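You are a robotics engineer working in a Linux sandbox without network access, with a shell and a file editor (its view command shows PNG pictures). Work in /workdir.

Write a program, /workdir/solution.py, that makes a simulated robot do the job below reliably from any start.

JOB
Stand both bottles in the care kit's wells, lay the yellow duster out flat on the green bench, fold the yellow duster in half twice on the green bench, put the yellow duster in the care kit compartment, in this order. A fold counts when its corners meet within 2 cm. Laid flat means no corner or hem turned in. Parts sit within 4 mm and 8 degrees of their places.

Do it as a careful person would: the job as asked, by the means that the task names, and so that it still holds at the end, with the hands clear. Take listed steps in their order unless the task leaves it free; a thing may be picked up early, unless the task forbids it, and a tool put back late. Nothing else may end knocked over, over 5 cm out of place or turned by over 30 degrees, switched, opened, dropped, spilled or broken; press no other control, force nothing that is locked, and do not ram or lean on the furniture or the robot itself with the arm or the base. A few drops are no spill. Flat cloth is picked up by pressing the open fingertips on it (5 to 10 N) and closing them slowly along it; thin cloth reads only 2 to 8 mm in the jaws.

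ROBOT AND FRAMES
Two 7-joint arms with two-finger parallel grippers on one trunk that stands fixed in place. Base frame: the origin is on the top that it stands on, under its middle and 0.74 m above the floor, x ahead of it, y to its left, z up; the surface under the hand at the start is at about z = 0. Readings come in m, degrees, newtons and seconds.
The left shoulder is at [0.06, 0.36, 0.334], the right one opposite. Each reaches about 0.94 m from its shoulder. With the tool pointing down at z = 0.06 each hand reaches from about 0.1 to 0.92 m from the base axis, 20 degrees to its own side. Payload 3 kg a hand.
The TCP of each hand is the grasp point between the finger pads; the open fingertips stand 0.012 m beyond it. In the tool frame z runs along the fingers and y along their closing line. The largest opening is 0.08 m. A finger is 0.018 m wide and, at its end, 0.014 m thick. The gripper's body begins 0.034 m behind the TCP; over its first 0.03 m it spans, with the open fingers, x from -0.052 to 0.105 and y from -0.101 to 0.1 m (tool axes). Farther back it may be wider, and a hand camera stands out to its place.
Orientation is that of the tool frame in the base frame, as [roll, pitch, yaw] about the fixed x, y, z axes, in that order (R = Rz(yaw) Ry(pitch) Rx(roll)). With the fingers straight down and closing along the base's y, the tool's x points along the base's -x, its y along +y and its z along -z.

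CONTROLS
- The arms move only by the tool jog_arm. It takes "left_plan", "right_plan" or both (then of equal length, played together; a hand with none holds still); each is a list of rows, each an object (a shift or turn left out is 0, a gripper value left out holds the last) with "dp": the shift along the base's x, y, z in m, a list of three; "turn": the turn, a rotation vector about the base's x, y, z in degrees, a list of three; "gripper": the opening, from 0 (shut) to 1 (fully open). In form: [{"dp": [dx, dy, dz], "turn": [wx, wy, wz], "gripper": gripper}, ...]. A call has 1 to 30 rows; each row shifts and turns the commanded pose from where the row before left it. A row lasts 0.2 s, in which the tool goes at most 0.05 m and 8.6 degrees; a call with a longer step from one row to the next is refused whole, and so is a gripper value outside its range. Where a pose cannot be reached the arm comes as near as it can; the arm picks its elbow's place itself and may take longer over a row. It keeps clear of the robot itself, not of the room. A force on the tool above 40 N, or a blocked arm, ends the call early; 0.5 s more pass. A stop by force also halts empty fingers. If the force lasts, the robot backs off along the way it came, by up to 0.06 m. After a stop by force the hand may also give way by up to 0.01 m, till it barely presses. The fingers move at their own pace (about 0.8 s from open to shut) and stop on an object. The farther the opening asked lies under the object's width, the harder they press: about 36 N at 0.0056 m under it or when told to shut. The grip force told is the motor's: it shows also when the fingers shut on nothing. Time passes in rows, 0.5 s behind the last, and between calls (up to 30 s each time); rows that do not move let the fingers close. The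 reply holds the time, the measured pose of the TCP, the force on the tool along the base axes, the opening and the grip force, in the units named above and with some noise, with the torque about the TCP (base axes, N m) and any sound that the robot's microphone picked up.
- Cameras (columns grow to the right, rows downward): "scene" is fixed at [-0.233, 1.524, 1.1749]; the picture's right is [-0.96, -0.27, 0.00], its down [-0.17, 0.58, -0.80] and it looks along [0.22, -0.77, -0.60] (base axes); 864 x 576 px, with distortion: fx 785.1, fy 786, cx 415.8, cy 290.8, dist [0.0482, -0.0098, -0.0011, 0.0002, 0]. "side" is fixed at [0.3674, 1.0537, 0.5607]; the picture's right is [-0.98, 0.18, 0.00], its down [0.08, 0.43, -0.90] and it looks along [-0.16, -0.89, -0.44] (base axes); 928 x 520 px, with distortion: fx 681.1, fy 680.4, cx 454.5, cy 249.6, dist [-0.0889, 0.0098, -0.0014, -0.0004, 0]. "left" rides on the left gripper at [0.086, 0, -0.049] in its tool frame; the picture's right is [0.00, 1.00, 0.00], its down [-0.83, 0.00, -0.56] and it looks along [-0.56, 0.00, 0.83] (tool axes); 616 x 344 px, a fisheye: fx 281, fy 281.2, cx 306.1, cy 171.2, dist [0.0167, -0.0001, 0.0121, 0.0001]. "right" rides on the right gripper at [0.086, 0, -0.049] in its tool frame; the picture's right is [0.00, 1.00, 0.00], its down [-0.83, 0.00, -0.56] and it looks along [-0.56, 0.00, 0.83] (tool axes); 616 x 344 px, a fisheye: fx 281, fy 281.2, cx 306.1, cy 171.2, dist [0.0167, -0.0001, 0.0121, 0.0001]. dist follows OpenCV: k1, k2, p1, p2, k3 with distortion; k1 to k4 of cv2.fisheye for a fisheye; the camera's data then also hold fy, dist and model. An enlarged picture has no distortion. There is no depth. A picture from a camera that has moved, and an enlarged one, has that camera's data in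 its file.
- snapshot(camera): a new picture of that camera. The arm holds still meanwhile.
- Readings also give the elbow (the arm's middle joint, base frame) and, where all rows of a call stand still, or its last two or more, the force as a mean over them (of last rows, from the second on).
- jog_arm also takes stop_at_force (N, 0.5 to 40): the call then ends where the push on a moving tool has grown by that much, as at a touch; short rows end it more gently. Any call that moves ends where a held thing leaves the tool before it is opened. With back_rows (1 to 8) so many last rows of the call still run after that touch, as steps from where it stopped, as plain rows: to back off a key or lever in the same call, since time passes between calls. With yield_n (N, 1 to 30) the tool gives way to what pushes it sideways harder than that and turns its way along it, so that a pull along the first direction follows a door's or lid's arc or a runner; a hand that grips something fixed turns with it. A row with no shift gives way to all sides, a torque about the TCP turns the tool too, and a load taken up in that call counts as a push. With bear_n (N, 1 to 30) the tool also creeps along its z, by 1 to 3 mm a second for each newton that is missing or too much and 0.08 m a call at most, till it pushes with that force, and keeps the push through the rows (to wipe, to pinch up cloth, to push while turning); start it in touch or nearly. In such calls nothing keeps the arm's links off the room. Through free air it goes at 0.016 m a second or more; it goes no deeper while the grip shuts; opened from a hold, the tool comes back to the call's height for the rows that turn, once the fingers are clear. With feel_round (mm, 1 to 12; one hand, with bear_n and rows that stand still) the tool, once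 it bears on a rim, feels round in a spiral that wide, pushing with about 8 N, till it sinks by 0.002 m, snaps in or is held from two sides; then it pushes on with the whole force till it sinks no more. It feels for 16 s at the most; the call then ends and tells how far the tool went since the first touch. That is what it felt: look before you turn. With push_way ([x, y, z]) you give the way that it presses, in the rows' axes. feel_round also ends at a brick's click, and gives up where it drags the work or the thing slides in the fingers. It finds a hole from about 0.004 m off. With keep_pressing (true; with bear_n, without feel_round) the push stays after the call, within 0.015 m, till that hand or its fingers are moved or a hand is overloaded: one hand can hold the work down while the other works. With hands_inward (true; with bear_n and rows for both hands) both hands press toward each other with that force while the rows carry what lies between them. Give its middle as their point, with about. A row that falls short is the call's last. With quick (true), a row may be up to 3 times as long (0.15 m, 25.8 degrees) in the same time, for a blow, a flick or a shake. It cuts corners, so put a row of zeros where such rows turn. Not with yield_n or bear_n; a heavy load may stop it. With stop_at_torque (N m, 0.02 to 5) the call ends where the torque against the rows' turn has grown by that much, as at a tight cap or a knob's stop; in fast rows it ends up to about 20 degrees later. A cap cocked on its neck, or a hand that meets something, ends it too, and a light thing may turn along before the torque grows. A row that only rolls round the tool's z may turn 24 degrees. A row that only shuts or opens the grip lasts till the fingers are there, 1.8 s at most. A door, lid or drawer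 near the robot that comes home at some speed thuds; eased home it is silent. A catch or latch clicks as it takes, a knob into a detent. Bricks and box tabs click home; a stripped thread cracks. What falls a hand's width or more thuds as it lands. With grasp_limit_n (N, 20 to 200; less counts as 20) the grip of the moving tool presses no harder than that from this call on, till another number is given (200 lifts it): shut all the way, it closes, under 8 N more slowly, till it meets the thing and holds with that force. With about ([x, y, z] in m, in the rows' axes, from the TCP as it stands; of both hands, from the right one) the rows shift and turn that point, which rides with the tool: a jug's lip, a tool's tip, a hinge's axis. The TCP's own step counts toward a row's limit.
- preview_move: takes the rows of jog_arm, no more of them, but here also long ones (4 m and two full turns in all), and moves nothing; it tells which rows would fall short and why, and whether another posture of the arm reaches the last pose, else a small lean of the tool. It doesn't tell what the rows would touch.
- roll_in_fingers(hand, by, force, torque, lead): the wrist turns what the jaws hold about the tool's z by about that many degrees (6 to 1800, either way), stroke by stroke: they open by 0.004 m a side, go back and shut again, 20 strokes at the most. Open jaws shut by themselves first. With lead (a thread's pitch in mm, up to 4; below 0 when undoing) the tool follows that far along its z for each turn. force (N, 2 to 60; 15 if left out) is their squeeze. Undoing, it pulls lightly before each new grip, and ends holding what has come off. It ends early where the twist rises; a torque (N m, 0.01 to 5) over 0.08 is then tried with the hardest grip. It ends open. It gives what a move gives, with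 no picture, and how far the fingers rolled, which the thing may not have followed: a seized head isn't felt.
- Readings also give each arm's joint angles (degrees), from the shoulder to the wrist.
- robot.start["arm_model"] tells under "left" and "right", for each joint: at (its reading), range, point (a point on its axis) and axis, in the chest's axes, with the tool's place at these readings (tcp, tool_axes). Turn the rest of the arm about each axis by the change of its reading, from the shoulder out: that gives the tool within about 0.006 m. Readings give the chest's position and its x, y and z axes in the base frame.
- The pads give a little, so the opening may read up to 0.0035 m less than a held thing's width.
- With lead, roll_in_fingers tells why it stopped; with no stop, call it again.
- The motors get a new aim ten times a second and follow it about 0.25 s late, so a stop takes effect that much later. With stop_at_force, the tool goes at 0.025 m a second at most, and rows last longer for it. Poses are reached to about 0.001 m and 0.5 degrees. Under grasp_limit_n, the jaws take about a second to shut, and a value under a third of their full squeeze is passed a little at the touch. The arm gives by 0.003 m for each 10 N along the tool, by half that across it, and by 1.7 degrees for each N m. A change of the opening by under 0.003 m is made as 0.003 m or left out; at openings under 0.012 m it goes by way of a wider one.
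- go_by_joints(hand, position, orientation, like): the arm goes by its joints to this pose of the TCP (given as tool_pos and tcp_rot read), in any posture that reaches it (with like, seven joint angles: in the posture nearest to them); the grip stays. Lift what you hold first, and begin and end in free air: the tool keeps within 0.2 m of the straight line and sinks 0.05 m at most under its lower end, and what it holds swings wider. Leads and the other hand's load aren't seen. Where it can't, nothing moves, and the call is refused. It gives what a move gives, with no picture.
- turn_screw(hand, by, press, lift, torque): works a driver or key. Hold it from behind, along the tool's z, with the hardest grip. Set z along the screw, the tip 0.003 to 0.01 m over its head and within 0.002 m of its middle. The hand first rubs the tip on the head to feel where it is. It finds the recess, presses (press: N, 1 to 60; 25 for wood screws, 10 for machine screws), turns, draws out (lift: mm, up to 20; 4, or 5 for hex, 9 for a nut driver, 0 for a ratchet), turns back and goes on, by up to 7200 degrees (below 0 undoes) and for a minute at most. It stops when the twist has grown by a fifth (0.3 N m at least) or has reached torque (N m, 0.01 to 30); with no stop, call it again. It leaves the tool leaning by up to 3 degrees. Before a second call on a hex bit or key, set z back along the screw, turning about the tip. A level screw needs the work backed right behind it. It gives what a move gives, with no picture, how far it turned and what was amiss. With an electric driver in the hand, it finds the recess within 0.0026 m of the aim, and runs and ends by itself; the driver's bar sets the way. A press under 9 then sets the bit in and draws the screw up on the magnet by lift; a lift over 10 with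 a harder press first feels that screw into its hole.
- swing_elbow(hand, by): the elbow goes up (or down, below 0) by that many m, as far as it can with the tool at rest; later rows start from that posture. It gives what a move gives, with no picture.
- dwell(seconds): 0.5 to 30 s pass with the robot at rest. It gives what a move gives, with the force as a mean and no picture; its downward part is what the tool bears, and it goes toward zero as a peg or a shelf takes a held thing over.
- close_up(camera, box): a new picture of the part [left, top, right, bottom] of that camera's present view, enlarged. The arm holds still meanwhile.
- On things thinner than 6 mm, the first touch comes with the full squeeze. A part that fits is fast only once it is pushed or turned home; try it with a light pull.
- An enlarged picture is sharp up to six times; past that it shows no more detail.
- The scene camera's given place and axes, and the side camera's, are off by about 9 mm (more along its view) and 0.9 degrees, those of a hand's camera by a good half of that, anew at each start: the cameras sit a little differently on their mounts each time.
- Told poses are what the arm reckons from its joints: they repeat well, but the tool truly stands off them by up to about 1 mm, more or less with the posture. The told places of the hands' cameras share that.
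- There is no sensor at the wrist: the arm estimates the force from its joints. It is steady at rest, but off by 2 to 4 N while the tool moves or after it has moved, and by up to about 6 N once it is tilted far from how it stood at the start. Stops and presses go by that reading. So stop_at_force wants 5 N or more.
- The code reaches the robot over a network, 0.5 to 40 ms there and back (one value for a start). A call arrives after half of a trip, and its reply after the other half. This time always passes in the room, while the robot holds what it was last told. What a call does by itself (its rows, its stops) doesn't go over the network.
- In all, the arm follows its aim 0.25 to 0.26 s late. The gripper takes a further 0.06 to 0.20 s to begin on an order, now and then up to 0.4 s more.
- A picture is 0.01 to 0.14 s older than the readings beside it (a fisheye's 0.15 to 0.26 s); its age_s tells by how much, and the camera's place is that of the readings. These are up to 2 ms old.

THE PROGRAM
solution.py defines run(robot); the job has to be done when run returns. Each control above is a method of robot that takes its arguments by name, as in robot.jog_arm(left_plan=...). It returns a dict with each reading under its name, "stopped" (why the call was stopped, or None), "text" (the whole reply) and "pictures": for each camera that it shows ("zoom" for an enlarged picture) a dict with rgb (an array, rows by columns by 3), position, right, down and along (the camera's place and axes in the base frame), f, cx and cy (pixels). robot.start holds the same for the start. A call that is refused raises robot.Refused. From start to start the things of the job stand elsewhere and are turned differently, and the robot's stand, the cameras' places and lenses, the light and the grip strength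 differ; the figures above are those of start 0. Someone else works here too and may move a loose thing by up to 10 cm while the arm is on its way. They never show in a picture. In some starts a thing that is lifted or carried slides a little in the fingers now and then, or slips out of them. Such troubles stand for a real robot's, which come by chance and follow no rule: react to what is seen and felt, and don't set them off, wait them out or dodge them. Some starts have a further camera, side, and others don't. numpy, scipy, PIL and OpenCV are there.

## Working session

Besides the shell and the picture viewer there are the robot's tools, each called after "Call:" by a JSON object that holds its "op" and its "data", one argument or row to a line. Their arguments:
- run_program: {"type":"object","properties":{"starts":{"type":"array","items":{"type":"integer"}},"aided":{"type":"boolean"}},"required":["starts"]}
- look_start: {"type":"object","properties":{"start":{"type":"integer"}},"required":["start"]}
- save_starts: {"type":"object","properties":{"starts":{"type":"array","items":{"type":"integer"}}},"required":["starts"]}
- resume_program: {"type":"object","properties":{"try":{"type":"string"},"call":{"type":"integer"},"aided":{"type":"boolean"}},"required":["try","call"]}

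Start 0 reads:
clock: 0.0
left_tool_pos: [0.5503, 0.1035, 0.286]
left_tcp_rot: [-180.0, 0.0, -179.9]
left_wrist_force: [0.0, 0.0, 0.0]
left_torque: [0.0, 0.0, 0.0]
left_opening: 0.0799
left_finger_force: 0.0
left_joint angles: [21.5, 3.8, 6.2, 121.0, -0.5, 55.3, 28.0]
left_elbow: [0.1522, 0.3141, 0.6438]
right_tool_pos: [0.4963, -0.3611, 0.2897]
right_tcp_rot: [180.0, 0.0, -179.9]
right_wrist_force: [0.0, 0.0, 0.0]
right_torque: [0.0, 0.0, 0.0]
right_opening: 0.0799
right_finger_force: 0.2
right_joint angles: [-0.5, -16.2, 0.3, 143.0, 0.1, 53.2, -0.3]
right_elbow: [0.051, -0.3599, 0.661]
chest position: [-0.0001, 0.0001, 0.3339]
chest axes: [[1.0, 0.0004, 0.0], [-0.0004, 1.0, 0.0], [0.0, 0.0, 1.0]]
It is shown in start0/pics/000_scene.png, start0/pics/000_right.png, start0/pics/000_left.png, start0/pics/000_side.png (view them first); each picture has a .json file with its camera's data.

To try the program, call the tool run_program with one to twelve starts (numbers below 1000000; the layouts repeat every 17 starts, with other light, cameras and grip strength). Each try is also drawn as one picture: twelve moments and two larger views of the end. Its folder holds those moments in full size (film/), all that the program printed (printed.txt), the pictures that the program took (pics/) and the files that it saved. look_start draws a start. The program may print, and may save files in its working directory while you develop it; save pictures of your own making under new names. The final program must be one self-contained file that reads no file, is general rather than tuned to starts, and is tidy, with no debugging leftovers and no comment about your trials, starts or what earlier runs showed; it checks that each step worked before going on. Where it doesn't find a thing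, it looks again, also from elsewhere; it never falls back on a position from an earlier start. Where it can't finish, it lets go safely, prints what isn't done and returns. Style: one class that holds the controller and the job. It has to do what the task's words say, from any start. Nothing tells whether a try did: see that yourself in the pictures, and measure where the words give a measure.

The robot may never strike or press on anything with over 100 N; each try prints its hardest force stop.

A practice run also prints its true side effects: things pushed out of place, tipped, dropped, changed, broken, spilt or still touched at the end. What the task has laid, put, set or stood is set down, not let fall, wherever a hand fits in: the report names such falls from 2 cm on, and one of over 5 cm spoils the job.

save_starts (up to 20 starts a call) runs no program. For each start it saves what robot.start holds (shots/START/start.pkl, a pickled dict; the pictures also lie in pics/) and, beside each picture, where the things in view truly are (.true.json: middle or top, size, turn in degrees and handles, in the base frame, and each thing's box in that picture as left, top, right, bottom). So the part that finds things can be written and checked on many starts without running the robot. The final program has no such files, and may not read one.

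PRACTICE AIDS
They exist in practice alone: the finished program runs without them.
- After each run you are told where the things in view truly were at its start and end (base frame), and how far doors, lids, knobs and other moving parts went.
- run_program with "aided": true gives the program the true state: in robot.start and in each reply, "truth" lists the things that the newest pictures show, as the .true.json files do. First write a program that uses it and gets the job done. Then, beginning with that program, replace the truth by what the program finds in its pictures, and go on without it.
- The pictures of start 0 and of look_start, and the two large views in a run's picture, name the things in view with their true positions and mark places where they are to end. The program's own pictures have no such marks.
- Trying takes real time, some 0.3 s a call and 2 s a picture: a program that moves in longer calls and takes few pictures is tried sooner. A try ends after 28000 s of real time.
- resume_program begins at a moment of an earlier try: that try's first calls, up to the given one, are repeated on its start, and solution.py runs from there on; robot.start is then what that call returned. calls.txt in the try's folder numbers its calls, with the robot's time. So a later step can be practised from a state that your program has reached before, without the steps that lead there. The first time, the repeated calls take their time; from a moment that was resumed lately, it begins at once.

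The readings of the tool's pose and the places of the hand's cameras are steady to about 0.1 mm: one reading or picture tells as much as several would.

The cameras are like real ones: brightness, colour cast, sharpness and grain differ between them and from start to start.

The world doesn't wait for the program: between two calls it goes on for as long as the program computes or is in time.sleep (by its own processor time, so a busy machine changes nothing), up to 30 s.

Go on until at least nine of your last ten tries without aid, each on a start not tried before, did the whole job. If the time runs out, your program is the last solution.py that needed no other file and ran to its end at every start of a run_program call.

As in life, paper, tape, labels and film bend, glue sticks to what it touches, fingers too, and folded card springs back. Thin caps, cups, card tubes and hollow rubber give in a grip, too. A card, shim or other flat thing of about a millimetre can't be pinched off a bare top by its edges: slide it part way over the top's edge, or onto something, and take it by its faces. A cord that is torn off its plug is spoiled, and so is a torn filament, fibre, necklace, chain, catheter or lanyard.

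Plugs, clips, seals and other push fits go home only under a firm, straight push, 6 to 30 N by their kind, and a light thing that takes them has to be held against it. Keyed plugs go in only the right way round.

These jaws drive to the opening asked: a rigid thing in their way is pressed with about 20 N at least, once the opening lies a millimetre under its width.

```bash
cd /workdir; ls -laR . | head -60; cat start0/pics/*.json; nproc; free -g; python3 -V; pip list 2>/dev/null
```

```text
.:
total 16
drwxr-xr-x  4 agent agent 4096 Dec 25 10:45 .
drwxr-xr-x 22 root  root  4096 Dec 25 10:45 ..
drwxr-xr-x  2 agent agent 4096 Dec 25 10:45 pics
drwxr-xr-x  3 agent agent 4096 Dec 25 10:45 start0

./pics:
total 8
drwxr-xr-x 2 agent agent 4096 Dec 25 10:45 .
drwxr-xr-x 4 agent agent 4096 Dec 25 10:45 ..

./start0:
total 12
drwxr-xr-x 3 agent agent 4096 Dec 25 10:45 .
drwxr-xr-x 4 agent agent 4096 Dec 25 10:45 ..
drwxr-xr-x 2 agent agent 4096 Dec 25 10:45 pics

./start0/pics:
total 1756
drwxr-xr-x 2 agent agent   4096 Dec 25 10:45 .
drwxr-xr-x 3 agent agent   4096 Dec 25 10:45 ..
-rw-r--r-- 1 agent agent    272 Jan  1  1970 000_left.json
-rw-r--r-- 1 agent agent 224192 Jan  1  1970 000_left.png
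-rw-r--r-- 1 agent agent    271 Jan  1  1970 000_right.json
-rw-r--r-- 1 agent agent 214851 Jan  1  1970 000_right.png
-rw-r--r-- 1 agent agent    276 Jan  1  1970 000_scene.json
-rw-r--r-- 1 agent agent 626458 Jan  1  1970 000_scene.png
-rw-r--r-- 1 agent agent    277 Jan  1  1970 000_side.json
-rw-r--r-- 1 agent agent 704129 Jan  1  1970 000_side.png
{"position": [0.4653, 0.1035, 0.3343], "right": [-0.0014, 1.0, -0.0004], "down": [0.8273, 0.0015, 0.5617], "along": [0.5617, 0.0004, -0.8273], "f": 281.0, "cx": 306.1, "cy": 171.2, "fy": 281.2, "dist": [0.0167, -0.0001, 0.0121, 0.0001], "model": "fisheye", "age_s": 0.172}{"position": [0.4106, -0.3612, 0.3381], "right": [-0.0013, 1.0, -0.0007], "down": [0.827, 0.0014, 0.5622], "along": [0.5622, 0.0002, -0.827], "f": 281.0, "cx": 306.1, "cy": 171.2, "fy": 281.2, "dist": [0.0167, -0.0001, 0.0121, 0.0001], "model": "fisheye", "age_s": 0.185}{"position": [-0.233, 1.524, 1.1749], "right": [-0.9616, -0.2745, 0.0], "down": [-0.1651, 0.5784, -0.7989], "along": [0.2193, -0.7682, -0.6015], "f": 785.1, "cx": 415.8, "cy": 290.8, "fy": 786.0, "dist": [0.0482, -0.0098, -0.0011, 0.0002, 0], "model": "radial", "age_s": 0.13}{"position": [0.3674, 1.0537, 0.5607], "right": [-0.9841, 0.1775, 0.0], "down": [0.0773, 0.4283, -0.9003], "along": [-0.1599, -0.886, -0.4352], "f": 681.1, "cx": 454.5, "cy": 249.6, "fy": 680.4, "dist": [-0.0889, 0.0098, -0.0014, -0.0004, 0], "model": "radial", "age_s": 0.115}2
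               total        used        free      shared  buff/cache   available
Mem:               3           0           3           0           0           3
Swap:              0           0           0
Python 3.13.15
```

View /workdir/start0/pics/000_scene.png

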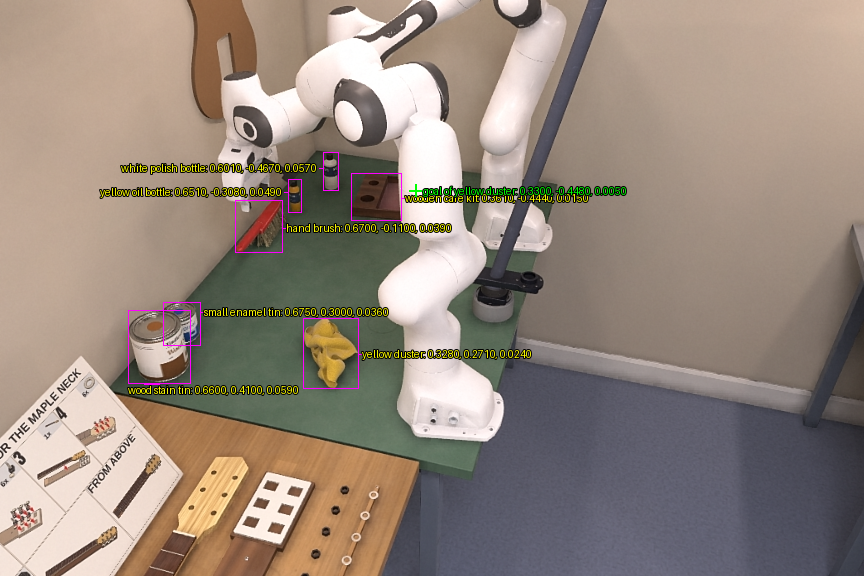

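View /workdir/start0/pics/000_side.png

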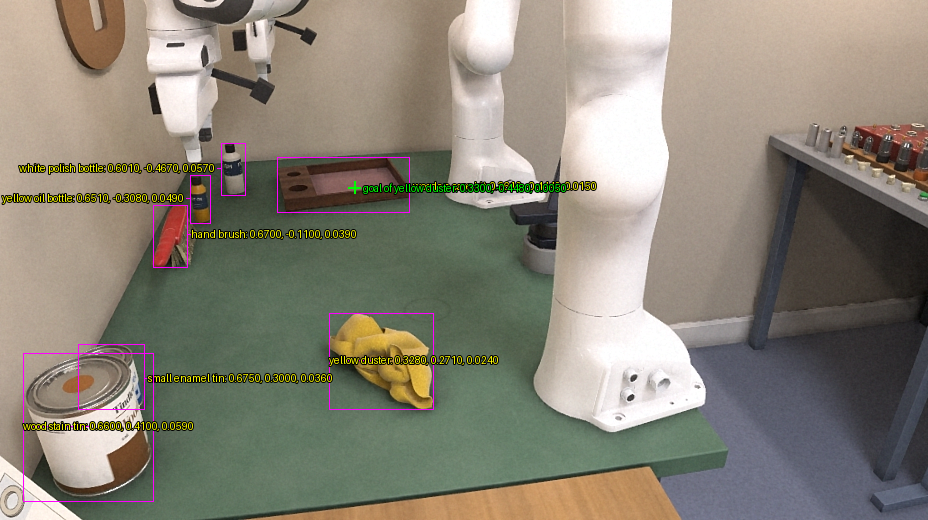

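View /workdir/start0/pics/000_left.png

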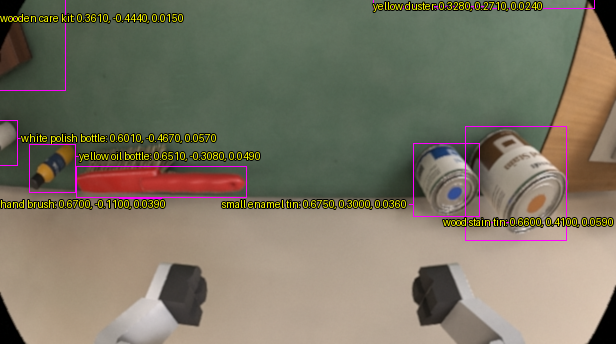

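View /workdir/start0/pics/000_right.png

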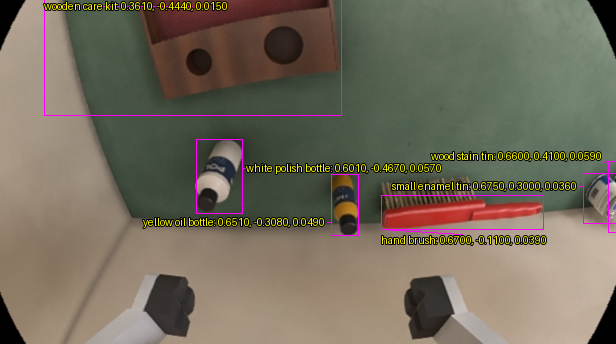

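Call:
{"op": "save_starts", "data": {
  "starts": [0,1,2,3,4,5,6,7,8,9,10,11,12,13,14,15,16,17,18,19]
}}

```text
shots/0: start.pkl, pics/000_scene.true.json, pics/000_right.true.json, pics/000_left.true.json, pics/000_side.true.json
shots/1: start.pkl, pics/000_scene.true.json, pics/000_right.true.json, pics/000_left.true.json, pics/000_side.true.json
shots/2: start.pkl, pics/000_scene.true.json, pics/000_right.true.json, pics/000_left.true.json, pics/000_side.true.json
shots/3: start.pkl, pics/000_scene.true.json, pics/000_right.true.json, pics/000_left.true.json, pics/000_side.true.json
shots/4: start.pkl, pics/000_scene.true.json, pics/000_right.true.json, pics/000_left.true.json, pics/000_side.true.json
shots/5: start.pkl, pics/000_scene.true.json, pics/000_right.true.json, pics/000_left.true.json, pics/000_side.true.json
shots/6: start.pkl, pics/000_scene.true.json, pics/000_right.true.json, pics/000_left.true.json, pics/000_side.true.json
shots/7: start.pkl, pics/000_scene.true.json, pics/000_right.true.json, pics/000_left.true.json, pics/000_side.true.json
shots/8: start.pkl, pics/000_scene.true.json, pics/000_right.true.json, pics/000_left.true.json, pics/000_side.true.json
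shots/9: start.pkl, pics/000_scene.true.json, pics/000_right.true.json, pics/000_left.true.json, pics/000_side.true.json
shots/10: start.pkl, pics/000_scene.true.json, pics/000_right.true.json, pics/000_left.true.json, pics/000_side.true.json
shots/11: start.pkl, pics/000_scene.true.json, pics/000_right.true.json, pics/000_left.true.json, pics/000_side.true.json
shots/12: start.pkl, pics/000_scene.true.json, pics/000_right.true.json, pics/000_left.true.json, pics/000_side.true.json
shots/13: start.pkl, pics/000_scene.true.json, pics/000_right.true.json, pics/000_left.true.json, pics/000_side.true.json
shots/14: start.pkl, pics/000_scene.true.json, pics/000_right.true.json, pics/000_left.true.json, pics/000_side.true.json
shots/15: start.pkl, pics/000_scene.true.json, pics/000_right.true.json, pics/000_left.true.json, pics/000_side.true.json
shots/16: start.pkl, pics/000_scene.true.json, pics/000_right.true.json, pics/000_left.true.json, pics/000_side.true.json
shots/17: start.pkl, pics/000_scene.true.json, pics/000_right.true.json, pics/000_left.true.json, pics/000_side.true.json
shots/18: start.pkl, pics/000_scene.true.json, pics/000_right.true.json, pics/000_left.true.json, pics/000_side.true.json
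shots/19: start.pkl, pics/000_scene.true.json, pics/000_right.true.json, pics/000_left.true.json, pics/000_side.true.json
```

```bash
cd /workdir; ls shots/0 shots/0/pics; cat shots/0/pics/000_scene.true.json; echo; python3 -c "
import pickle
s=pickle.load(open('shots/0/start.pkl','rb'))
for k,v in s.items():
    if k=='pictures':
        for c,p in v.items(): print(c,{a:(b if a!='rgb' else b.shape) for a,b in p.items()})
    else: print(k,':',v)
"; python3 -c "
import numpy, scipy, cv2, PIL; print(numpy.__version__, scipy.__version__, cv2.__version__, PIL.__version__)
import importlib
for m in ['matplotlib','skimage','sklearn','torch','numba','mujoco']:
    try: importlib.import_module(m); print(m,'ok')
    except Exception as e: print(m,'no')
"; which gcc g++ cc
```

```text
shots/0:
pics
start.pkl

shots/0/pics:
000_left.json
000_left.png
000_left.true.json
000_right.json
000_right.png
000_right.true.json
000_scene.json
000_scene.png
000_scene.true.json
000_side.json
000_side.png
000_side.true.json
{"time_s": 0.0, "things": [{"name": "wooden care kit", "centre": [0.361, -0.444, 0.015], "size": [0.27, 0.21, 0.03], "yaw": 8.0, "tilt": 0, "foot_top_z": [0.0, 0.03], "box": [351, 173, 401, 220]}, {"name": "white polish bottle", "centre": [0.601, -0.467, 0.057], "size": [0.04, 0.04, 0.113], "yaw": -153.0, "tilt": 0, "foot_top_z": [0.0, 0.113], "box": [323, 152, 338, 190]}, {"name": "yellow oil bottle", "centre": [0.651, -0.308, 0.049], "size": [0.03, 0.03, 0.098], "yaw": -116.0, "tilt": 0, "foot_top_z": [0.0, 0.098], "box": [288, 179, 301, 212]}, {"name": "yellow duster", "centre": [0.328, 0.271, 0.024], "corners": [[0.257, 0.263, 0.016], [0.348, 0.193, 0.023], [0.395, 0.231, 0.014], [0.287, 0.371, 0.001]], "top_z": 0.067, "own_corners": [[0.287, 0.256, 0.001], [0.364, 0.195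, 0.001], [0.307, 0.247, 0.004], [0.271, 0.355, 0.001]], "lies_open": 0.15, "box": [303, 318, 358, 388]}, {"name": "green bench", "top": [0.338, -0.09, 0.0], "size": [1.18, 0.785], "yaw": 90.0}, {"name": "care kit compartment", "top": [0.33, -0.448, 0.005], "size": [0.196, 0.2], "yaw": 8.0}, {"name": "small enamel tin", "centre": [0.675, 0.3, 0.036], "size": [0.074, 0.074, 0.072], "yaw": -120.0, "tilt": 0, "foot_top_z": [0.0, 0.072], "box": [163, 302, 200, 345]}, {"name": "hand brush", "centre": [0.67, -0.11, 0.039], "size": [0.284, 0.036, 0.078], "yaw": -86.0, "tilt": 0, "foot_top_z": [0.0, 0.078], "handles": [[0.664, -0.025, 0.063]], "box": [235, 200, 282, 252]}, {"name": "wood stain tin", "centre": [0.66, 0.41, 0.059], "size": [0.108, 0.108, 0.118], "yaw": -80.0, "tilt": 0, "foot_top_z": [0.0, 0.118], "box": [128, 310, 190, 383]}]}
stopped : None
text : clock: 0.0
left_tool_pos: [0.5503, 0.1035, 0.286]
left_tcp_rot: [-180.0, 0.0, -179.9]
left_wrist_force: [0.0, 0.0, 0.0]
left_torque: [0.0, 0.0, 0.0]
left_opening: 0.0799
left_finger_force: 0.0
left_joint angles: [21.5, 3.8, 6.2, 121.0, -0.5, 55.3, 28.0]
left_elbow: [0.1522, 0.3141, 0.6438]
right_tool_pos: [0.4963, -0.3611, 0.2897]
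right_tcp_rot: [180.0, 0.0, -179.9]
right_wrist_force: [0.0, 0.0, 0.0]
right_torque: [0.0, 0.0, 0.0]
right_opening: 0.0799
right_finger_force: 0.2
right_joint angles: [-0.5, -16.2, 0.3, 143.0, 0.1, 53.2, -0.3]
right_elbow: [0.051, -0.3599, 0.661]
chest position: [-0.0001, 0.0001, 0.3339]
chest axes: [[1.0, 0.0004, 0.0], [-0.0004, 1.0, 0.0], [0.0, 0.0, 1.0]]
clock : 0.0
left_tool_pos : [0.5503, 0.1035, 0.286]
left_tcp_rot : [-180.0, 0.0, -179.9]
left_wrist_force : [0.0, 0.0, 0.0]
left_torque : [0.0, 0.0, 0.0]
left_opening : 0.0799
left_finger_force : 0.0
left_joint angles : [21.5, 3.8, 6.2, 121.0, -0.5, 55.3, 28.0]
left_elbow : [0.1522, 0.3141, 0.6438]
right_tool_pos : [0.4963, -0.3611, 0.2897]
right_tcp_rot : [180.0, 0.0, -179.9]
right_wrist_force : [0.0, 0.0, 0.0]
right_torque : [0.0, 0.0, 0.0]
right_opening : 0.0799
right_finger_force : 0.2
right_joint angles : [-0.5, -16.2, 0.3, 143.0, 0.1, 53.2, -0.3]
right_elbow : [0.051, -0.3599, 0.661]
chest position : [-0.0001, 0.0001, 0.3339]
chest axes : [[1.0, 0.0004, 0.0], [-0.0004, 1.0, 0.0], [0.0, 0.0, 1.0]]
scene {'position': array([-0.233 ,  1.524 ,  1.1749]), 'right': array([-0.9616, -0.2745,  0.    ]), 'down': array([-0.1651,  0.5784, -0.7989]), 'along': array([ 0.2193, -0.7682, -0.6015]), 'f': 785.1, 'cx': 415.8, 'cy': 290.8, 'fy': 786.0, 'dist': array([ 0.0482, -0.0098, -0.0011,  0.0002,  0.    ]), 'model': 'radial', 'age_s': 0.13, 'rgb': (576, 864, 3)}
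right {'position': array([ 0.4106, -0.3612,  0.3381]), 'right': array([-1.3e-03,  1.0e+00, -7.0e-04]), 'down': array([0.827 , 0.0014, 0.5622]), 'along': array([ 5.622e-01,  2.000e-04, -8.270e-01]), 'f': 281.0, 'cx': 306.1, 'cy': 171.2, 'fy': 281.2, 'dist': array([ 0.0167, -0.0001,  0.0121,  0.0001]), 'model': 'fisheye', 'age_s': 0.185, 'rgb': (344, 616, 3)}
left {'position': array([0.4653, 0.1035, 0.3343]), 'right': array([-1.4e-03,  1.0e+00, -4.0e-04]), 'down': array([0.8273, 0.0015, 0.5617]), 'along': array([ 5.617e-01,  4.000e-04, -8.273e-01]), 'f': 281.0, 'cx': 306.1, 'cy': 171.2, 'fy': 281.2, 'dist': array([ 0.0167, -0.0001,  0.0121,  0.0001]), 'model': 'fisheye', 'age_s': 0.172, 'rgb': (344, 616, 3)}
side {'position': array([0.3674, 1.0537, 0.5607]), 'right': array([-0.9841,  0.1775,  0.    ]), 'down': array([ 0.0773,  0.4283, -0.9003]), 'along': array([-0.1599, -0.886 , -0.4352]), 'f': 681.1, 'cx': 454.5, 'cy': 249.6, 'fy': 680.4, 'dist': array([-0.0889,  0.0098, -0.0014, -0.0004,  0.    ]), 'model': 'radial', 'age_s': 0.115, 'rgb': (520, 928, 3)}
arm_model : {'left': {'at': [21.49, 3.76, 6.22, 120.98, -0.49, 55.3, 28.04], 'range': [[-164.0, 164.0], [-99.0, 99.0], [-164.0, 164.0], [6.0, 174.0], [-164.0, 164.0], [-33.0, 179.0], [-209.0, 119.0]], 'point': [[0.06, 0.36, 0.0], [0.06, 0.36, 0.0], [0.0793, 0.3524, 0.3154], [0.1521, 0.3141, 0.31], [0.4727, 0.1446, 0.1592], [0.4727, 0.1446, 0.1592], [0.5505, 0.1034, 0.0521]], 'axis': [[0.0, 0.0, -1.0], [0.3664, 0.9305, 0.0], [-0.061, 0.024, -0.9979], [0.4647, 0.8854, -0.0071], [-0.726, 0.3856, 0.5694], [0.469, 0.8832, -0.0001], [0.0001, 0.0, 1.0]], 'slides': [False, False, False, False, False, False, False], 'tcp': [0.5504, 0.1034, -0.0479], 'tool_axes': [[-1.0, -0.0011, 0.0001], [-0.0011, 1.0, 0.0], [-0.0001, 0.0, -1.0]]},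 'right': {'at': [-0.47, -16.19, 0.28, 142.95, 0.09, 53.21, -0.3], 'range': [[-164.0, 164.0], [-99.0, 99.0], [-164.0, 164.0], [6.0, 174.0], [-164.0, 164.0], [-33.0, 179.0], [-209.0, 119.0]], 'point': [[0.06, -0.36, 0.0], [0.06, -0.36, 0.0], [-0.0281, -0.3593, 0.3035], [0.0511, -0.3595, 0.3265], [0.4081, -0.361, 0.1628], [0.4081, -0.361, 0.1628], [0.4962, -0.3614, 0.0558]], 'axis': [[0.0, 0.0, 1.0], [0.0083, 1.0, 0.0], [-0.2789, 0.0023, 0.9603], [0.0035, 1.0, -0.0014], [0.8011, -0.0037, -0.5985], [0.0044, 1.0, -0.0002], [0.0005, -0.0002, -1.0]], 'slides': [False, False, False, False, False, False, False], 'tcp': [0.4962, -0.3614, -0.0442], 'tool_axes': [[-1.0, -0.0009, -0.0005], [-0.0009, 1.0, -0.0002], [0.0005, -0.0002, -1.0]]}}
2.3.5 1.16.1 4.12.0 12.3.0
matplotlib no
skimage no
sklearn no
torch no
numba no
mujoco okwhich: no gcc in (/usr/local/sbin:/usr/local/bin:/usr/sbin:/usr/bin:/sbin:/bin)
which: no g++ in (/usr/local/sbin:/usr/local/bin:/usr/sbin:/usr/bin:/sbin:/bin)
which: no cc in (/usr/local/sbin:/usr/local/bin:/usr/sbin:/usr/bin:/sbin:/bin)
```

```bash
cd /workdir; python3 -c "
import pickle,json
for i in range(20):
    s=pickle.load(open(f'shots/{i}/start.pkl','rb'))
    print('==',i,s['left_tool_pos'],s['left_tcp_rot'],s['right_tool_pos'],s['right_tcp_rot'],s['chest position'],list(s['pictures']), s['pictures']['scene']['position'], s['arm_model']['left']['point'][0], s['arm_model']['right']['point'][0])
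    seen={}
    for c in s['pictures']:
        for t in json.load(open(f'shots/{i}/pics/000_{c}.true.json'))['things']:
            t.pop('box',None); seen[t['name']]=t
    for n,t in seen.items():
        print('   ',n,t.get('centre',t.get('top')),t.get('size'),t.get('yaw'),t.get('tilt') or '',t.get('lies_open',''),t.get('top_z',''),t.get('own_corners',''))
"
```

```text
== 0 [0.5503, 0.1035, 0.286] [-180.0, 0.0, -179.9] [0.4963, -0.3611, 0.2897] [180.0, 0.0, -179.9] [-0.0001, 0.0001, 0.3339] ['scene', 'right', 'left', 'side'] [-0.233   1.524   1.1749] [0.06, 0.36, 0.0] [0.06, -0.36, 0.0]
    wooden care kit [0.361, -0.444, 0.015] [0.27, 0.21, 0.03] 8.0    
    white polish bottle [0.601, -0.467, 0.057] [0.04, 0.04, 0.113] -153.0    
    yellow oil bottle [0.651, -0.308, 0.049] [0.03, 0.03, 0.098] -116.0    
    yellow duster [0.328, 0.271, 0.024] None None  0.15 0.067 [[0.287, 0.256, 0.001], [0.364, 0.195, 0.001], [0.307, 0.247, 0.004], [0.271, 0.355, 0.001]]
    green bench [0.338, -0.09, 0.0] [1.18, 0.785] 90.0    
    care kit compartment [0.33, -0.448, 0.005] [0.196, 0.2] 8.0    
    small enamel tin [0.675, 0.3, 0.036] [0.074, 0.074, 0.072] -120.0    
    hand brush [0.67, -0.11, 0.039] [0.284, 0.036, 0.078] -86.0    
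    wood stain tin [0.66, 0.41, 0.059] [0.108, 0.108, 0.118] -80.0    
== 1 [0.548, 0.114, 0.3115] [180.0, 0.0, -180.0] [0.4851, -0.2793, 0.2791] [180.0, 0.0, 180.0] [0.0001, 0.0002, 0.334] ['scene', 'right', 'left', 'side'] [-0.0107 -0.0072  1.3571] [0.06, 0.36, 0.0] [0.06, -0.36, 0.0]
    wooden care kit [0.456, -0.476, 0.015] [0.27, 0.21, 0.03] 3.0    
    white polish bottle [0.46, -0.298, 0.057] [0.04, 0.04, 0.113] -137.0    
    yellow oil bottle [0.542, -0.187, 0.049] [0.03, 0.03, 0.098] -143.0    
    yellow duster [0.311, 0.356, 0.019] None None  0.18 0.051 [[0.286, 0.375, 0.001], [0.286, 0.273, 0.001], [0.266, 0.365, 0.001], [0.304, 0.461, 0.001]]
    green bench [0.288, -0.04, 0.0] [1.18, 0.785] 90.0    
    care kit compartment [0.424, -0.477, 0.005] [0.196, 0.2] 3.0    
    hand brush [0.62, -0.06, 0.039] [0.284, 0.036, 0.078] -86.0    
    small enamel tin [0.625, 0.35, 0.036] [0.074, 0.074, 0.072] -120.0    
    wood stain tin [0.61, 0.46, 0.059] [0.108, 0.108, 0.118] -80.0    
== 2 [0.4896, 0.2441, 0.2997] [-180.0, 0.0, 179.9] [0.523, -0.302, 0.3194] [180.0, 0.1, 180.0] [0.0001, -0.0, 0.334] ['scene', 'right', 'left', 'side'] [0.1095 0.8785 0.9692] [0.06, 0.36, 0.0] [0.06, -0.36, 0.0]
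    wooden care kit [0.326, -0.388, 0.015] [0.27, 0.21, 0.03] 113.0    
    white polish bottle [0.528, -0.301, 0.057] [0.04, 0.04, 0.113] -106.0    
    yellow oil bottle [0.499, -0.166, 0.049] [0.03, 0.03, 0.098] -116.0    
    yellow duster [0.368, 0.409, 0.023] None None  0.18 0.062 [[0.315, 0.41, 0.003], [0.338, 0.305, 0.001], [0.35, 0.443, 0.028], [0.392, 0.513, 0.02]]
    green bench [0.337, 0.01, 0.0] [1.18, 0.785] 90.0    
    care kit compartment [0.338, -0.418, 0.005] [0.196, 0.2] 113.0    
    small enamel tin [0.675, 0.4, 0.036] [0.074, 0.074, 0.072] -120.0    
    wood stain tin [0.66, 0.51, 0.059] [0.108, 0.108, 0.118] -80.0    
    hand brush [0.67, -0.01, 0.039] [0.284, 0.036, 0.078] -86.0    
== 3 [0.5553, 0.0669, 0.2746] [-180.0, 0.0, 179.9] [0.6944, -0.3599, 0.2742] [180.0, 0.0, 180.0] [0.0, -0.0, 0.334] ['scene', 'right', 'left', 'side'] [0.2555 0.8706 0.9085] [0.06, 0.36, 0.0] [0.06, -0.36, 0.0]
    wooden care kit [0.281, -0.355, 0.015] [0.27, 0.21, 0.03] -6.0    
    white polish bottle [0.605, -0.42, 0.057] [0.04, 0.04, 0.113] -164.0    
    yellow oil bottle [0.355, -0.187, 0.049] [0.03, 0.03, 0.098] -78.0    
    yellow duster [0.335, 0.238, 0.024] None None  0.16 0.072 [[0.282, 0.247, 0.001], [0.31, 0.166, 0.001], [0.289, 0.232, 0.035], [0.322, 0.34, 0.001]]
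    green bench [0.338, -0.09, 0.0] [1.18, 0.785] 90.0    
    care kit compartment [0.249, -0.351, 0.005] [0.196, 0.2] -6.0    
    hand brush [0.67, -0.11, 0.039] [0.284, 0.036, 0.078] -86.0    
    small enamel tin [0.675, 0.3, 0.036] [0.074, 0.074, 0.072] -120.0    
    wood stain tin [0.66, 0.41, 0.059] [0.108, 0.108, 0.118] -80.0    
== 4 [0.5507, 0.0892, 0.2775] [180.0, 0.0, -179.9] [0.4818, -0.4573, 0.2804] [180.0, 0.0, -179.9] [0.0001, 0.0, 0.334] ['scene', 'right', 'left', 'side'] [0.229  0.8701 0.9142] [0.06, 0.36, 0.0] [0.06, -0.36, 0.0]
    wooden care kit [0.275, -0.436, 0.015] [0.27, 0.21, 0.03] 83.0    
    white polish bottle [0.466, -0.336, 0.057] [0.04, 0.04, 0.113] 36.0    
    yellow oil bottle [0.59, -0.296, 0.049] [0.03, 0.03, 0.098] 164.0    
    yellow duster [0.403, 0.187, 0.025] None None  0.17 0.078 [[0.355, 0.204, 0.003], [0.372, 0.127, 0.001], [0.359, 0.203, 0.041], [0.405, 0.287, 0.004]]
    green bench [0.338, -0.09, 0.0] [1.18, 0.785] 90.0    
    care kit compartment [0.272, -0.468, 0.005] [0.196, 0.2] 83.0    
    small enamel tin [0.675, 0.3, 0.036] [0.074, 0.074, 0.072] -120.0    
    hand brush [0.67, -0.11, 0.039] [0.284, 0.036, 0.078] -86.0    
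    wood stain tin [0.66, 0.41, 0.059] [0.108, 0.108, 0.118] -80.0    
== 5 [0.5421, 0.1229, 0.3454] [-180.0, 0.0, -179.9] [0.4769, -0.428, 0.3214] [180.0, 0.0, -180.0] [-0.0, 0.0, 0.334] ['scene', 'right', 'left', 'side'] [0.3576 0.9594 0.7722] [0.06, 0.36, 0.0] [0.06, -0.36, 0.0]
    wooden care kit [0.27, -0.375, 0.015] [0.27, 0.21, 0.03] -98.0    
    white polish bottle [0.496, -0.243, 0.057] [0.04, 0.04, 0.113] -149.0    
    yellow oil bottle [0.595, -0.47, 0.049] [0.03, 0.03, 0.098] 140.0    
    yellow duster [0.327, 0.195, 0.022] None None  0.15 0.06 [[0.286, 0.183, 0.001], [0.349, 0.121, 0.001], [0.288, 0.165, 0.001], [0.268, 0.29, 0.007]]
    green bench [0.338, -0.09, 0.0] [1.18, 0.785] 90.0    
    care kit compartment [0.274, -0.344, 0.005] [0.196, 0.2] -98.0    
    small enamel tin [0.675, 0.3, 0.036] [0.074, 0.074, 0.072] -120.0    
    hand brush [0.67, -0.11, 0.039] [0.284, 0.036, 0.078] -86.0    
    wood stain tin [0.66, 0.41, 0.059] [0.108, 0.108, 0.118] -80.0    
== 6 [0.688, 0.0439, 0.2787] [-180.0, 0.0, -180.0] [0.6945, -0.3603, 0.2777] [-180.0, -0.1, 179.9] [0.0001, 0.0002, 0.3341] ['scene', 'right', 'left', 'side'] [0.0416 0.5807 1.1597] [0.06, 0.36, 0.0] [0.06, -0.36, 0.0]
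    wooden care kit [0.294, -0.37, 0.015] [0.27, 0.21, 0.03] 178.0    
    white polish bottle [0.477, -0.383, 0.057] [0.04, 0.04, 0.113] -143.0    
    yellow oil bottle [0.582, -0.387, 0.049] [0.03, 0.03, 0.098] -68.0    
    yellow duster [0.418, 0.183, 0.023] None None  0.17 0.069 [[0.384, 0.175, 0.001], [0.431, 0.101, 0.001], [0.401, 0.158, 0.001], [0.364, 0.277, 0.001]]
    green bench [0.337, -0.09, 0.0] [1.18, 0.785] 90.0    
    care kit compartment [0.325, -0.371, 0.005] [0.196, 0.2] 178.0    
    hand brush [0.67, -0.11, 0.039] [0.284, 0.036, 0.078] -86.0    
    small enamel tin [0.675, 0.3, 0.036] [0.074, 0.074, 0.072] -120.0    
    wood stain tin [0.66, 0.41, 0.059] [0.108, 0.108, 0.118] -80.0    
== 7 [0.5425, 0.2642, 0.3113] [180.0, 0.0, -180.0] [0.5885, -0.2941, 0.2519] [180.0, 0.0, 180.0] [-0.0, -0.0002, 0.334] ['scene', 'right', 'left', 'side'] [-0.2128  0.7794  1.4114] [0.06, 0.36, 0.0] [0.06, -0.36, 0.0]
    wooden care kit [0.307, -0.325, 0.015] [0.27, 0.21, 0.03] -65.0    
    white polish bottle [0.577, -0.214, 0.057] [0.04, 0.04, 0.113] -163.0    
    yellow oil bottle [0.573, -0.353, 0.049] [0.03, 0.03, 0.098] 171.0    
    yellow duster [0.334, 0.277, 0.019] None None  0.16 0.054 [[0.307, 0.281, 0.001], [0.352, 0.203, 0.001], [0.302, 0.258, 0.003], [0.289, 0.374, 0.008]]
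    green bench [0.338, 0.01, 0.0] [1.18, 0.785] 90.0    
    care kit compartment [0.294, -0.296, 0.005] [0.196, 0.2] -65.0    
    hand brush [0.67, -0.01, 0.039] [0.284, 0.036, 0.078] -86.0    
    small enamel tin [0.675, 0.4, 0.036] [0.074, 0.074, 0.072] -120.0    
    wood stain tin [0.66, 0.51, 0.059] [0.108, 0.108, 0.118] -80.0    
== 8 [0.6076, 0.0269, 0.3172] [-180.0, 0.0, 180.0] [0.6943, -0.36, 0.2407] [180.0, 0.0, 180.0] [-0.0002, -0.0002, 0.334] ['scene', 'right', 'left', 'side'] [-0.1709 -0.0269  1.304 ] [0.06, 0.36, 0.0] [0.06, -0.36, 0.0]
    wooden care kit [0.303, -0.425, 0.015] [0.27, 0.21, 0.03] 30.0    
    white polish bottle [0.646, -0.447, 0.057] [0.04, 0.04, 0.113] -132.0    
    yellow oil bottle [0.576, -0.248, 0.049] [0.03, 0.03, 0.098] 68.0    
    yellow duster [0.407, 0.247, 0.021] None None  0.18 0.064 [[0.348, 0.268, 0.004], [0.374, 0.178, 0.001], [0.377, 0.252, 0.054], [0.409, 0.375, 0.013]]
    green bench [0.338, -0.09, 0.0] [1.18, 0.785] 90.0    
    care kit compartment [0.275, -0.441, 0.005] [0.196, 0.2] 30.0    
    hand brush [0.67, -0.11, 0.039] [0.284, 0.036, 0.078] -86.0    
    small enamel tin [0.675, 0.3, 0.036] [0.074, 0.074, 0.072] -120.0    
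== 9 [0.6471, 0.2633, 0.2941] [180.0, 0.1, 180.0] [0.6423, -0.2457, 0.3346] [180.0, 0.0, -180.0] [-0.0001, -0.0001, 0.3339] ['scene', 'right', 'left', 'side'] [0.3286 0.9148 0.9484] [0.06, 0.36, 0.0] [0.06, -0.36, 0.0]
    wooden care kit [0.295, -0.39, 0.015] [0.27, 0.21, 0.03] -106.0    
    white polish bottle [0.41, -0.125, 0.057] [0.04, 0.04, 0.113] 71.0    
    yellow oil bottle [0.55, -0.256, 0.049] [0.03, 0.03, 0.098] 116.0    
    yellow duster [0.292, 0.353, 0.021] None None  0.18 0.063 [[0.257, 0.333, 0.001], [0.293, 0.251, 0.001], [0.253, 0.311, 0.001], [0.323, 0.461, 0.001]]
    green bench [0.338, 0.01, 0.0] [1.18, 0.785] 90.0    
    care kit compartment [0.304, -0.359, 0.005] [0.196, 0.2] -106.0    
    small enamel tin [0.675, 0.4, 0.036] [0.074, 0.074, 0.072] -120.0    
    wood stain tin [0.66, 0.51, 0.059] [0.108, 0.108, 0.118] -80.0    
    hand brush [0.67, -0.01, 0.039] [0.284, 0.036, 0.078] -86.0    
== 10 [0.5973, 0.1106, 0.3308] [180.0, 0.0, -180.0] [0.5169, -0.3989, 0.2932] [-180.0, 0.0, -179.9] [0.0001, -0.0, 0.334] ['scene', 'right', 'left', 'side'] [0.6248 0.9086 0.7571] [0.06, 0.36, 0.0] [0.06, -0.36, 0.0]
    wooden care kit [0.299, -0.427, 0.015] [0.27, 0.21, 0.03] -75.0    
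    white polish bottle [0.504, -0.403, 0.057] [0.04, 0.04, 0.113] -179.0    
    yellow oil bottle [0.506, -0.312, 0.049] [0.03, 0.03, 0.098] -148.0    
    yellow duster [0.4, 0.224, 0.022] None None  0.18 0.067 [[0.344, 0.224, 0.001], [0.368, 0.142, 0.001], [0.357, 0.199, 0.032], [0.413, 0.356, 0.004]]
    green bench [0.338, -0.09, 0.0] [1.18, 0.785] 90.0    
    care kit compartment [0.29, -0.396, 0.005] [0.196, 0.2] -75.0    
    small enamel tin [0.675, 0.3, 0.036] [0.074, 0.074, 0.072] -120.0    
    hand brush [0.67, -0.11, 0.039] [0.284, 0.036, 0.078] -86.0    
    wood stain tin [0.66, 0.41, 0.059] [0.108, 0.108, 0.118] -80.0    
== 11 [0.5456, 0.1255, 0.2842] [180.0, 0.0, -180.0] [0.5916, -0.3415, 0.354] [-180.0, 0.0, 179.9] [-0.0001, -0.0, 0.3341] ['scene', 'right', 'left', 'side'] [0.079  0.0163 1.378 ] [0.06, 0.36, 0.0] [0.06, -0.36, 0.0]
    wooden care kit [0.335, -0.44, 0.015] [0.27, 0.21, 0.03] 150.0    
    white polish bottle [0.419, -0.225, 0.057] [0.04, 0.04, 0.113] -113.0    
    yellow oil bottle [0.553, -0.401, 0.049] [0.03, 0.03, 0.098] 34.0    
    yellow duster [0.374, 0.257, 0.019] None None  0.17 0.063 [[0.324, 0.234, 0.001], [0.4, 0.189, 0.001], [0.341, 0.219, 0.003], [0.35, 0.347, 0.001]]
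    green bench [0.288, -0.04, 0.0] [1.18, 0.785] 90.0    
    care kit compartment [0.363, -0.456, 0.005] [0.196, 0.2] 150.0    
    hand brush [0.62, -0.06, 0.039] [0.284, 0.036, 0.078] -86.0    
    small enamel tin [0.625, 0.35, 0.036] [0.074, 0.074, 0.072] -120.0    
    wood stain tin [0.61, 0.46, 0.059] [0.108, 0.108, 0.118] -80.0    
== 12 [0.4985, 0.2054, 0.3186] [-180.0, 0.0, -180.0] [0.5992, -0.2107, 0.3191] [-180.0, 0.0, 180.0] [-0.0, -0.0001, 0.3339] ['scene', 'right', 'left', 'side'] [0.4777 1.2707 1.0381] [0.06, 0.36, 0.0] [0.06, -0.36, 0.0]
    wooden care kit [0.292, -0.364, 0.015] [0.27, 0.21, 0.03] -88.0    
    white polish bottle [0.462, -0.155, 0.057] [0.04, 0.04, 0.113] -144.0    
    yellow oil bottle [0.579, -0.22, 0.049] [0.03, 0.03, 0.098] 4.0    
    yellow duster [0.296, 0.315, 0.022] None None  0.16 0.063 [[0.253, 0.305, 0.001], [0.312, 0.226, 0.001], [0.258, 0.309, 0.01], [0.248, 0.397, 0.001]]
    green bench [0.338, 0.01, 0.0] [1.18, 0.785] 90.0    
    care kit compartment [0.291, -0.332, 0.005] [0.196, 0.2] -88.0    
    hand brush [0.67, -0.01, 0.039] [0.284, 0.036, 0.078] -86.0    
    small enamel tin [0.675, 0.4, 0.036] [0.074, 0.074, 0.072] -120.0    
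    wood stain tin [0.66, 0.51, 0.059] [0.108, 0.108, 0.118] -80.0    
== 13 [0.6318, 0.0697, 0.289] [180.0, 0.0, -179.9] [0.3906, -0.4623, 0.2729] [180.0, -0.1, -179.9] [-0.0001, -0.0, 0.3338] ['scene', 'right', 'left', 'side'] [0.505  0.947  0.7554] [0.06, 0.36, 0.0] [0.06, -0.36, 0.0]
    wooden care kit [0.302, -0.543, 0.015] [0.27, 0.21, 0.03] -167.0    
    white polish bottle [0.425, -0.246, 0.057] [0.04, 0.04, 0.113] 151.0    
    yellow oil bottle [0.258, -0.317, 0.049] [0.03, 0.03, 0.098] -66.0    
    yellow duster [0.426, 0.201, 0.023] None None  0.18 0.073 [[0.376, 0.192, 0.001], [0.466, 0.11, 0.001], [0.397, 0.157, 0.022], [0.382, 0.324, 0.001]]
    green bench [0.338, -0.09, 0.0] [1.18, 0.785] 90.0    
    care kit compartment [0.333, -0.536, 0.005] [0.196, 0.2] -167.0    
    hand brush [0.67, -0.11, 0.039] [0.284, 0.036, 0.078] -86.0    
    small enamel tin [0.675, 0.3, 0.036] [0.074, 0.074, 0.072] -120.0    
    wood stain tin [0.66, 0.41, 0.059] [0.108, 0.108, 0.118] -80.0    
== 14 [0.4937, 0.2403, 0.3406] [-180.0, -0.1, -179.9] [0.5039, -0.1877, 0.3228] [179.9, 0.0, 179.8] [0.0001, -0.0001, 0.3339] ['scene', 'right', 'left', 'side'] [0.0845 0.8606 0.9766] [0.06, 0.36, 0.0] [0.06, -0.36, 0.0]
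    wooden care kit [0.315, -0.371, 0.015] [0.27, 0.21, 0.03] 115.0    
    white polish bottle [0.415, -0.06, 0.057] [0.04, 0.04, 0.113] 42.0    
    yellow oil bottle [0.618, -0.33, 0.049] [0.03, 0.03, 0.098] -114.0    
    yellow duster [0.42, 0.364, 0.02] None None  0.19 0.055 [[0.37, 0.372, 0.001], [0.397, 0.276, 0.001], [0.383, 0.342, 0.005], [0.456, 0.484, 0.003]]
    green bench [0.338, 0.01, 0.0] [1.18, 0.785] 90.0    
    care kit compartment [0.328, -0.4, 0.005] [0.196, 0.2] 115.0    
    hand brush [0.67, -0.01, 0.039] [0.284, 0.036, 0.078] -86.0    
    small enamel tin [0.675, 0.4, 0.036] [0.074, 0.074, 0.072] -120.0    
    wood stain tin [0.66, 0.51, 0.059] [0.108, 0.108, 0.118] -80.0    
== 15 [0.5952, 0.3514, 0.3019] [180.0, 0.0, -179.8] [0.5349, -0.1643, 0.2842] [-180.0, -0.1, -179.9] [0.0, -0.0001, 0.3339] ['scene', 'right', 'left', 'side'] [0.4236 0.9867 0.841 ] [0.06, 0.36, 0.0] [0.06, -0.36, 0.0]
    wooden care kit [0.435, -0.181, 0.015] [0.27, 0.21, 0.03] -95.0    
    white polish bottle [0.501, -0.388, 0.057] [0.04, 0.04, 0.113] -178.0    
    yellow oil bottle [0.265, -0.373, 0.049] [0.03, 0.03, 0.098] -103.0    
    yellow duster [0.431, 0.346, 0.022] None None  0.19 0.064 [[0.403, 0.313, 0.001], [0.473, 0.254, 0.001], [0.405, 0.3, 0.001], [0.42, 0.479, 0.001]]
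    green bench [0.337, 0.01, 0.0] [1.18, 0.785] 90.0    
    care kit compartment [0.437, -0.149, 0.005] [0.196, 0.2] -95.0    
    small enamel tin [0.675, 0.4, 0.036] [0.074, 0.074, 0.072] -120.0    
    hand brush [0.67, -0.01, 0.039] [0.284, 0.036, 0.078] -86.0    
    wood stain tin [0.66, 0.51, 0.059] [0.108, 0.108, 0.118] -80.0    
== 16 [0.5111, 0.1836, 0.3231] [180.0, 0.0, 179.8] [0.6947, -0.3598, 0.2412] [-180.0, 0.0, 180.0] [0.0, 0.0, 0.334] ['scene', 'right', 'left', 'side'] [0.427  1.3358 0.9547] [0.06, 0.36, 0.0] [0.06, -0.36, 0.0]
    wooden care kit [0.282, -0.379, 0.015] [0.27, 0.21, 0.03] 58.0    
    white polish bottle [0.628, -0.385, 0.057] [0.04, 0.04, 0.113] -96.0    
    yellow oil bottle [0.525, -0.326, 0.049] [0.03, 0.03, 0.098] -88.0    
    yellow duster [0.341, 0.317, 0.021] None None  0.16 0.063 [[0.307, 0.291, 0.002], [0.353, 0.254, 0.001], [0.306, 0.282, 0.001], [0.326, 0.421, 0.001]]
    green bench [0.338, 0.01, 0.0] [1.18, 0.785] 90.0    
    care kit compartment [0.265, -0.406, 0.005] [0.196, 0.2] 58.0    
    hand brush [0.67, -0.01, 0.039] [0.284, 0.036, 0.078] -86.0    
    small enamel tin [0.675, 0.4, 0.036] [0.074, 0.074, 0.072] -120.0    
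    wood stain tin [0.66, 0.51, 0.059] [0.108, 0.108, 0.118] -80.0    
== 17 [0.5549, 0.0803, 0.3468] [-180.0, 0.2, 180.0] [0.4798, -0.4142, 0.344] [-180.0, 0.0, -179.9] [-0.0001, -0.0, 0.3342] ['scene', 'right', 'left', 'side'] [0.2462 0.9234 0.8391] [0.06, 0.36, 0.0] [0.06, -0.36, 0.0]
    wooden care kit [0.361, -0.444, 0.015] [0.27, 0.21, 0.03] 8.0    
    white polish bottle [0.601, -0.467, 0.057] [0.04, 0.04, 0.113] -153.0    
    yellow oil bottle [0.651, -0.308, 0.049] [0.03, 0.03, 0.098] -116.0    
    yellow duster [0.328, 0.271, 0.024] None None  0.15 0.067 [[0.287, 0.256, 0.001], [0.364, 0.195, 0.001], [0.307, 0.247, 0.004], [0.271, 0.355, 0.001]]
    green bench [0.338, -0.09, 0.0] [1.18, 0.785] 90.0    
    care kit compartment [0.33, -0.448, 0.005] [0.196, 0.2] 8.0    
    hand brush [0.67, -0.11, 0.039] [0.284, 0.036, 0.078] -86.0    
    small enamel tin [0.675, 0.3, 0.036] [0.074, 0.074, 0.072] -120.0    
== 18 [0.5059, 0.0915, 0.3389] [180.0, 0.0, -180.0] [0.5196, -0.3047, 0.3315] [180.0, 0.0, 179.9] [-0.0002, -0.0001, 0.3341] ['scene', 'right', 'left', 'side'] [0.2595 0.9722 0.8279] [0.06, 0.36, 0.0] [0.06, -0.36, 0.0]
    wooden care kit [0.455, -0.476, 0.015] [0.27, 0.21, 0.03] 3.0    
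    white polish bottle [0.46, -0.298, 0.057] [0.04, 0.04, 0.113] -137.0    
    yellow oil bottle [0.542, -0.187, 0.049] [0.03, 0.03, 0.098] -143.0    
    yellow duster [0.311, 0.356, 0.019] None None  0.18 0.051 [[0.287, 0.375, 0.001], [0.287, 0.273, 0.001], [0.266, 0.365, 0.001], [0.305, 0.461, 0.001]]
    green bench [0.287, -0.04, 0.0] [1.18, 0.785] 90.0    
    care kit compartment [0.423, -0.477, 0.005] [0.196, 0.2] 3.0    
    hand brush [0.62, -0.06, 0.039] [0.284, 0.036, 0.078] -86.0    
    small enamel tin [0.625, 0.35, 0.036] [0.074, 0.074, 0.072] -120.0    
== 19 [0.5528, 0.1733, 0.3532] [-180.0, 0.0, -180.0] [0.5016, -0.2312, 0.2986] [-180.0, -0.1, 180.0] [-0.0001, 0.0, 0.3339] ['scene', 'right', 'left', 'side'] [0.275  1.1704 0.4474] [0.06, 0.36, 0.0] [0.06, -0.36, 0.0]
    wooden care kit [0.326, -0.388, 0.015] [0.27, 0.21, 0.03] 113.0    
    white polish bottle [0.528, -0.301, 0.057] [0.04, 0.04, 0.113] -106.0    
    yellow oil bottle [0.499, -0.166, 0.049] [0.03, 0.03, 0.098] -116.0    
    yellow duster [0.368, 0.409, 0.023] None None  0.18 0.062 [[0.315, 0.41, 0.003], [0.338, 0.305, 0.001], [0.35, 0.443, 0.028], [0.392, 0.513, 0.02]]
    green bench [0.337, 0.01, 0.0] [1.18, 0.785] 90.0    
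    care kit compartment [0.338, -0.418, 0.005] [0.196, 0.2] 113.0    
    hand brush [0.67, -0.01, 0.039] [0.284, 0.036, 0.078] -86.0    
    small enamel tin [0.675, 0.4, 0.036] [0.074, 0.074, 0.072] -120.0    
```

```bash
cd /workdir; mkdir -p tmp; python3 -c "
import cv2,numpy as np
ims=[cv2.resize(cv2.imread(f'shots/{i}/pics/000_scene.png'),(576,384),interpolation=cv2.INTER_AREA) for i in range(18)]
for i,m in enumerate(ims): cv2.putText(m,str(i),(5,25),0,0.9,(0,0,255),2)
for k in range(2):
    cv2.imwrite(f'tmp/sc{k}.png',np.vstack([np.hstack(ims[k*9+r*3:k*9+r*3+3]) for r in range(3)]))
"
```

```text
(no output)
```

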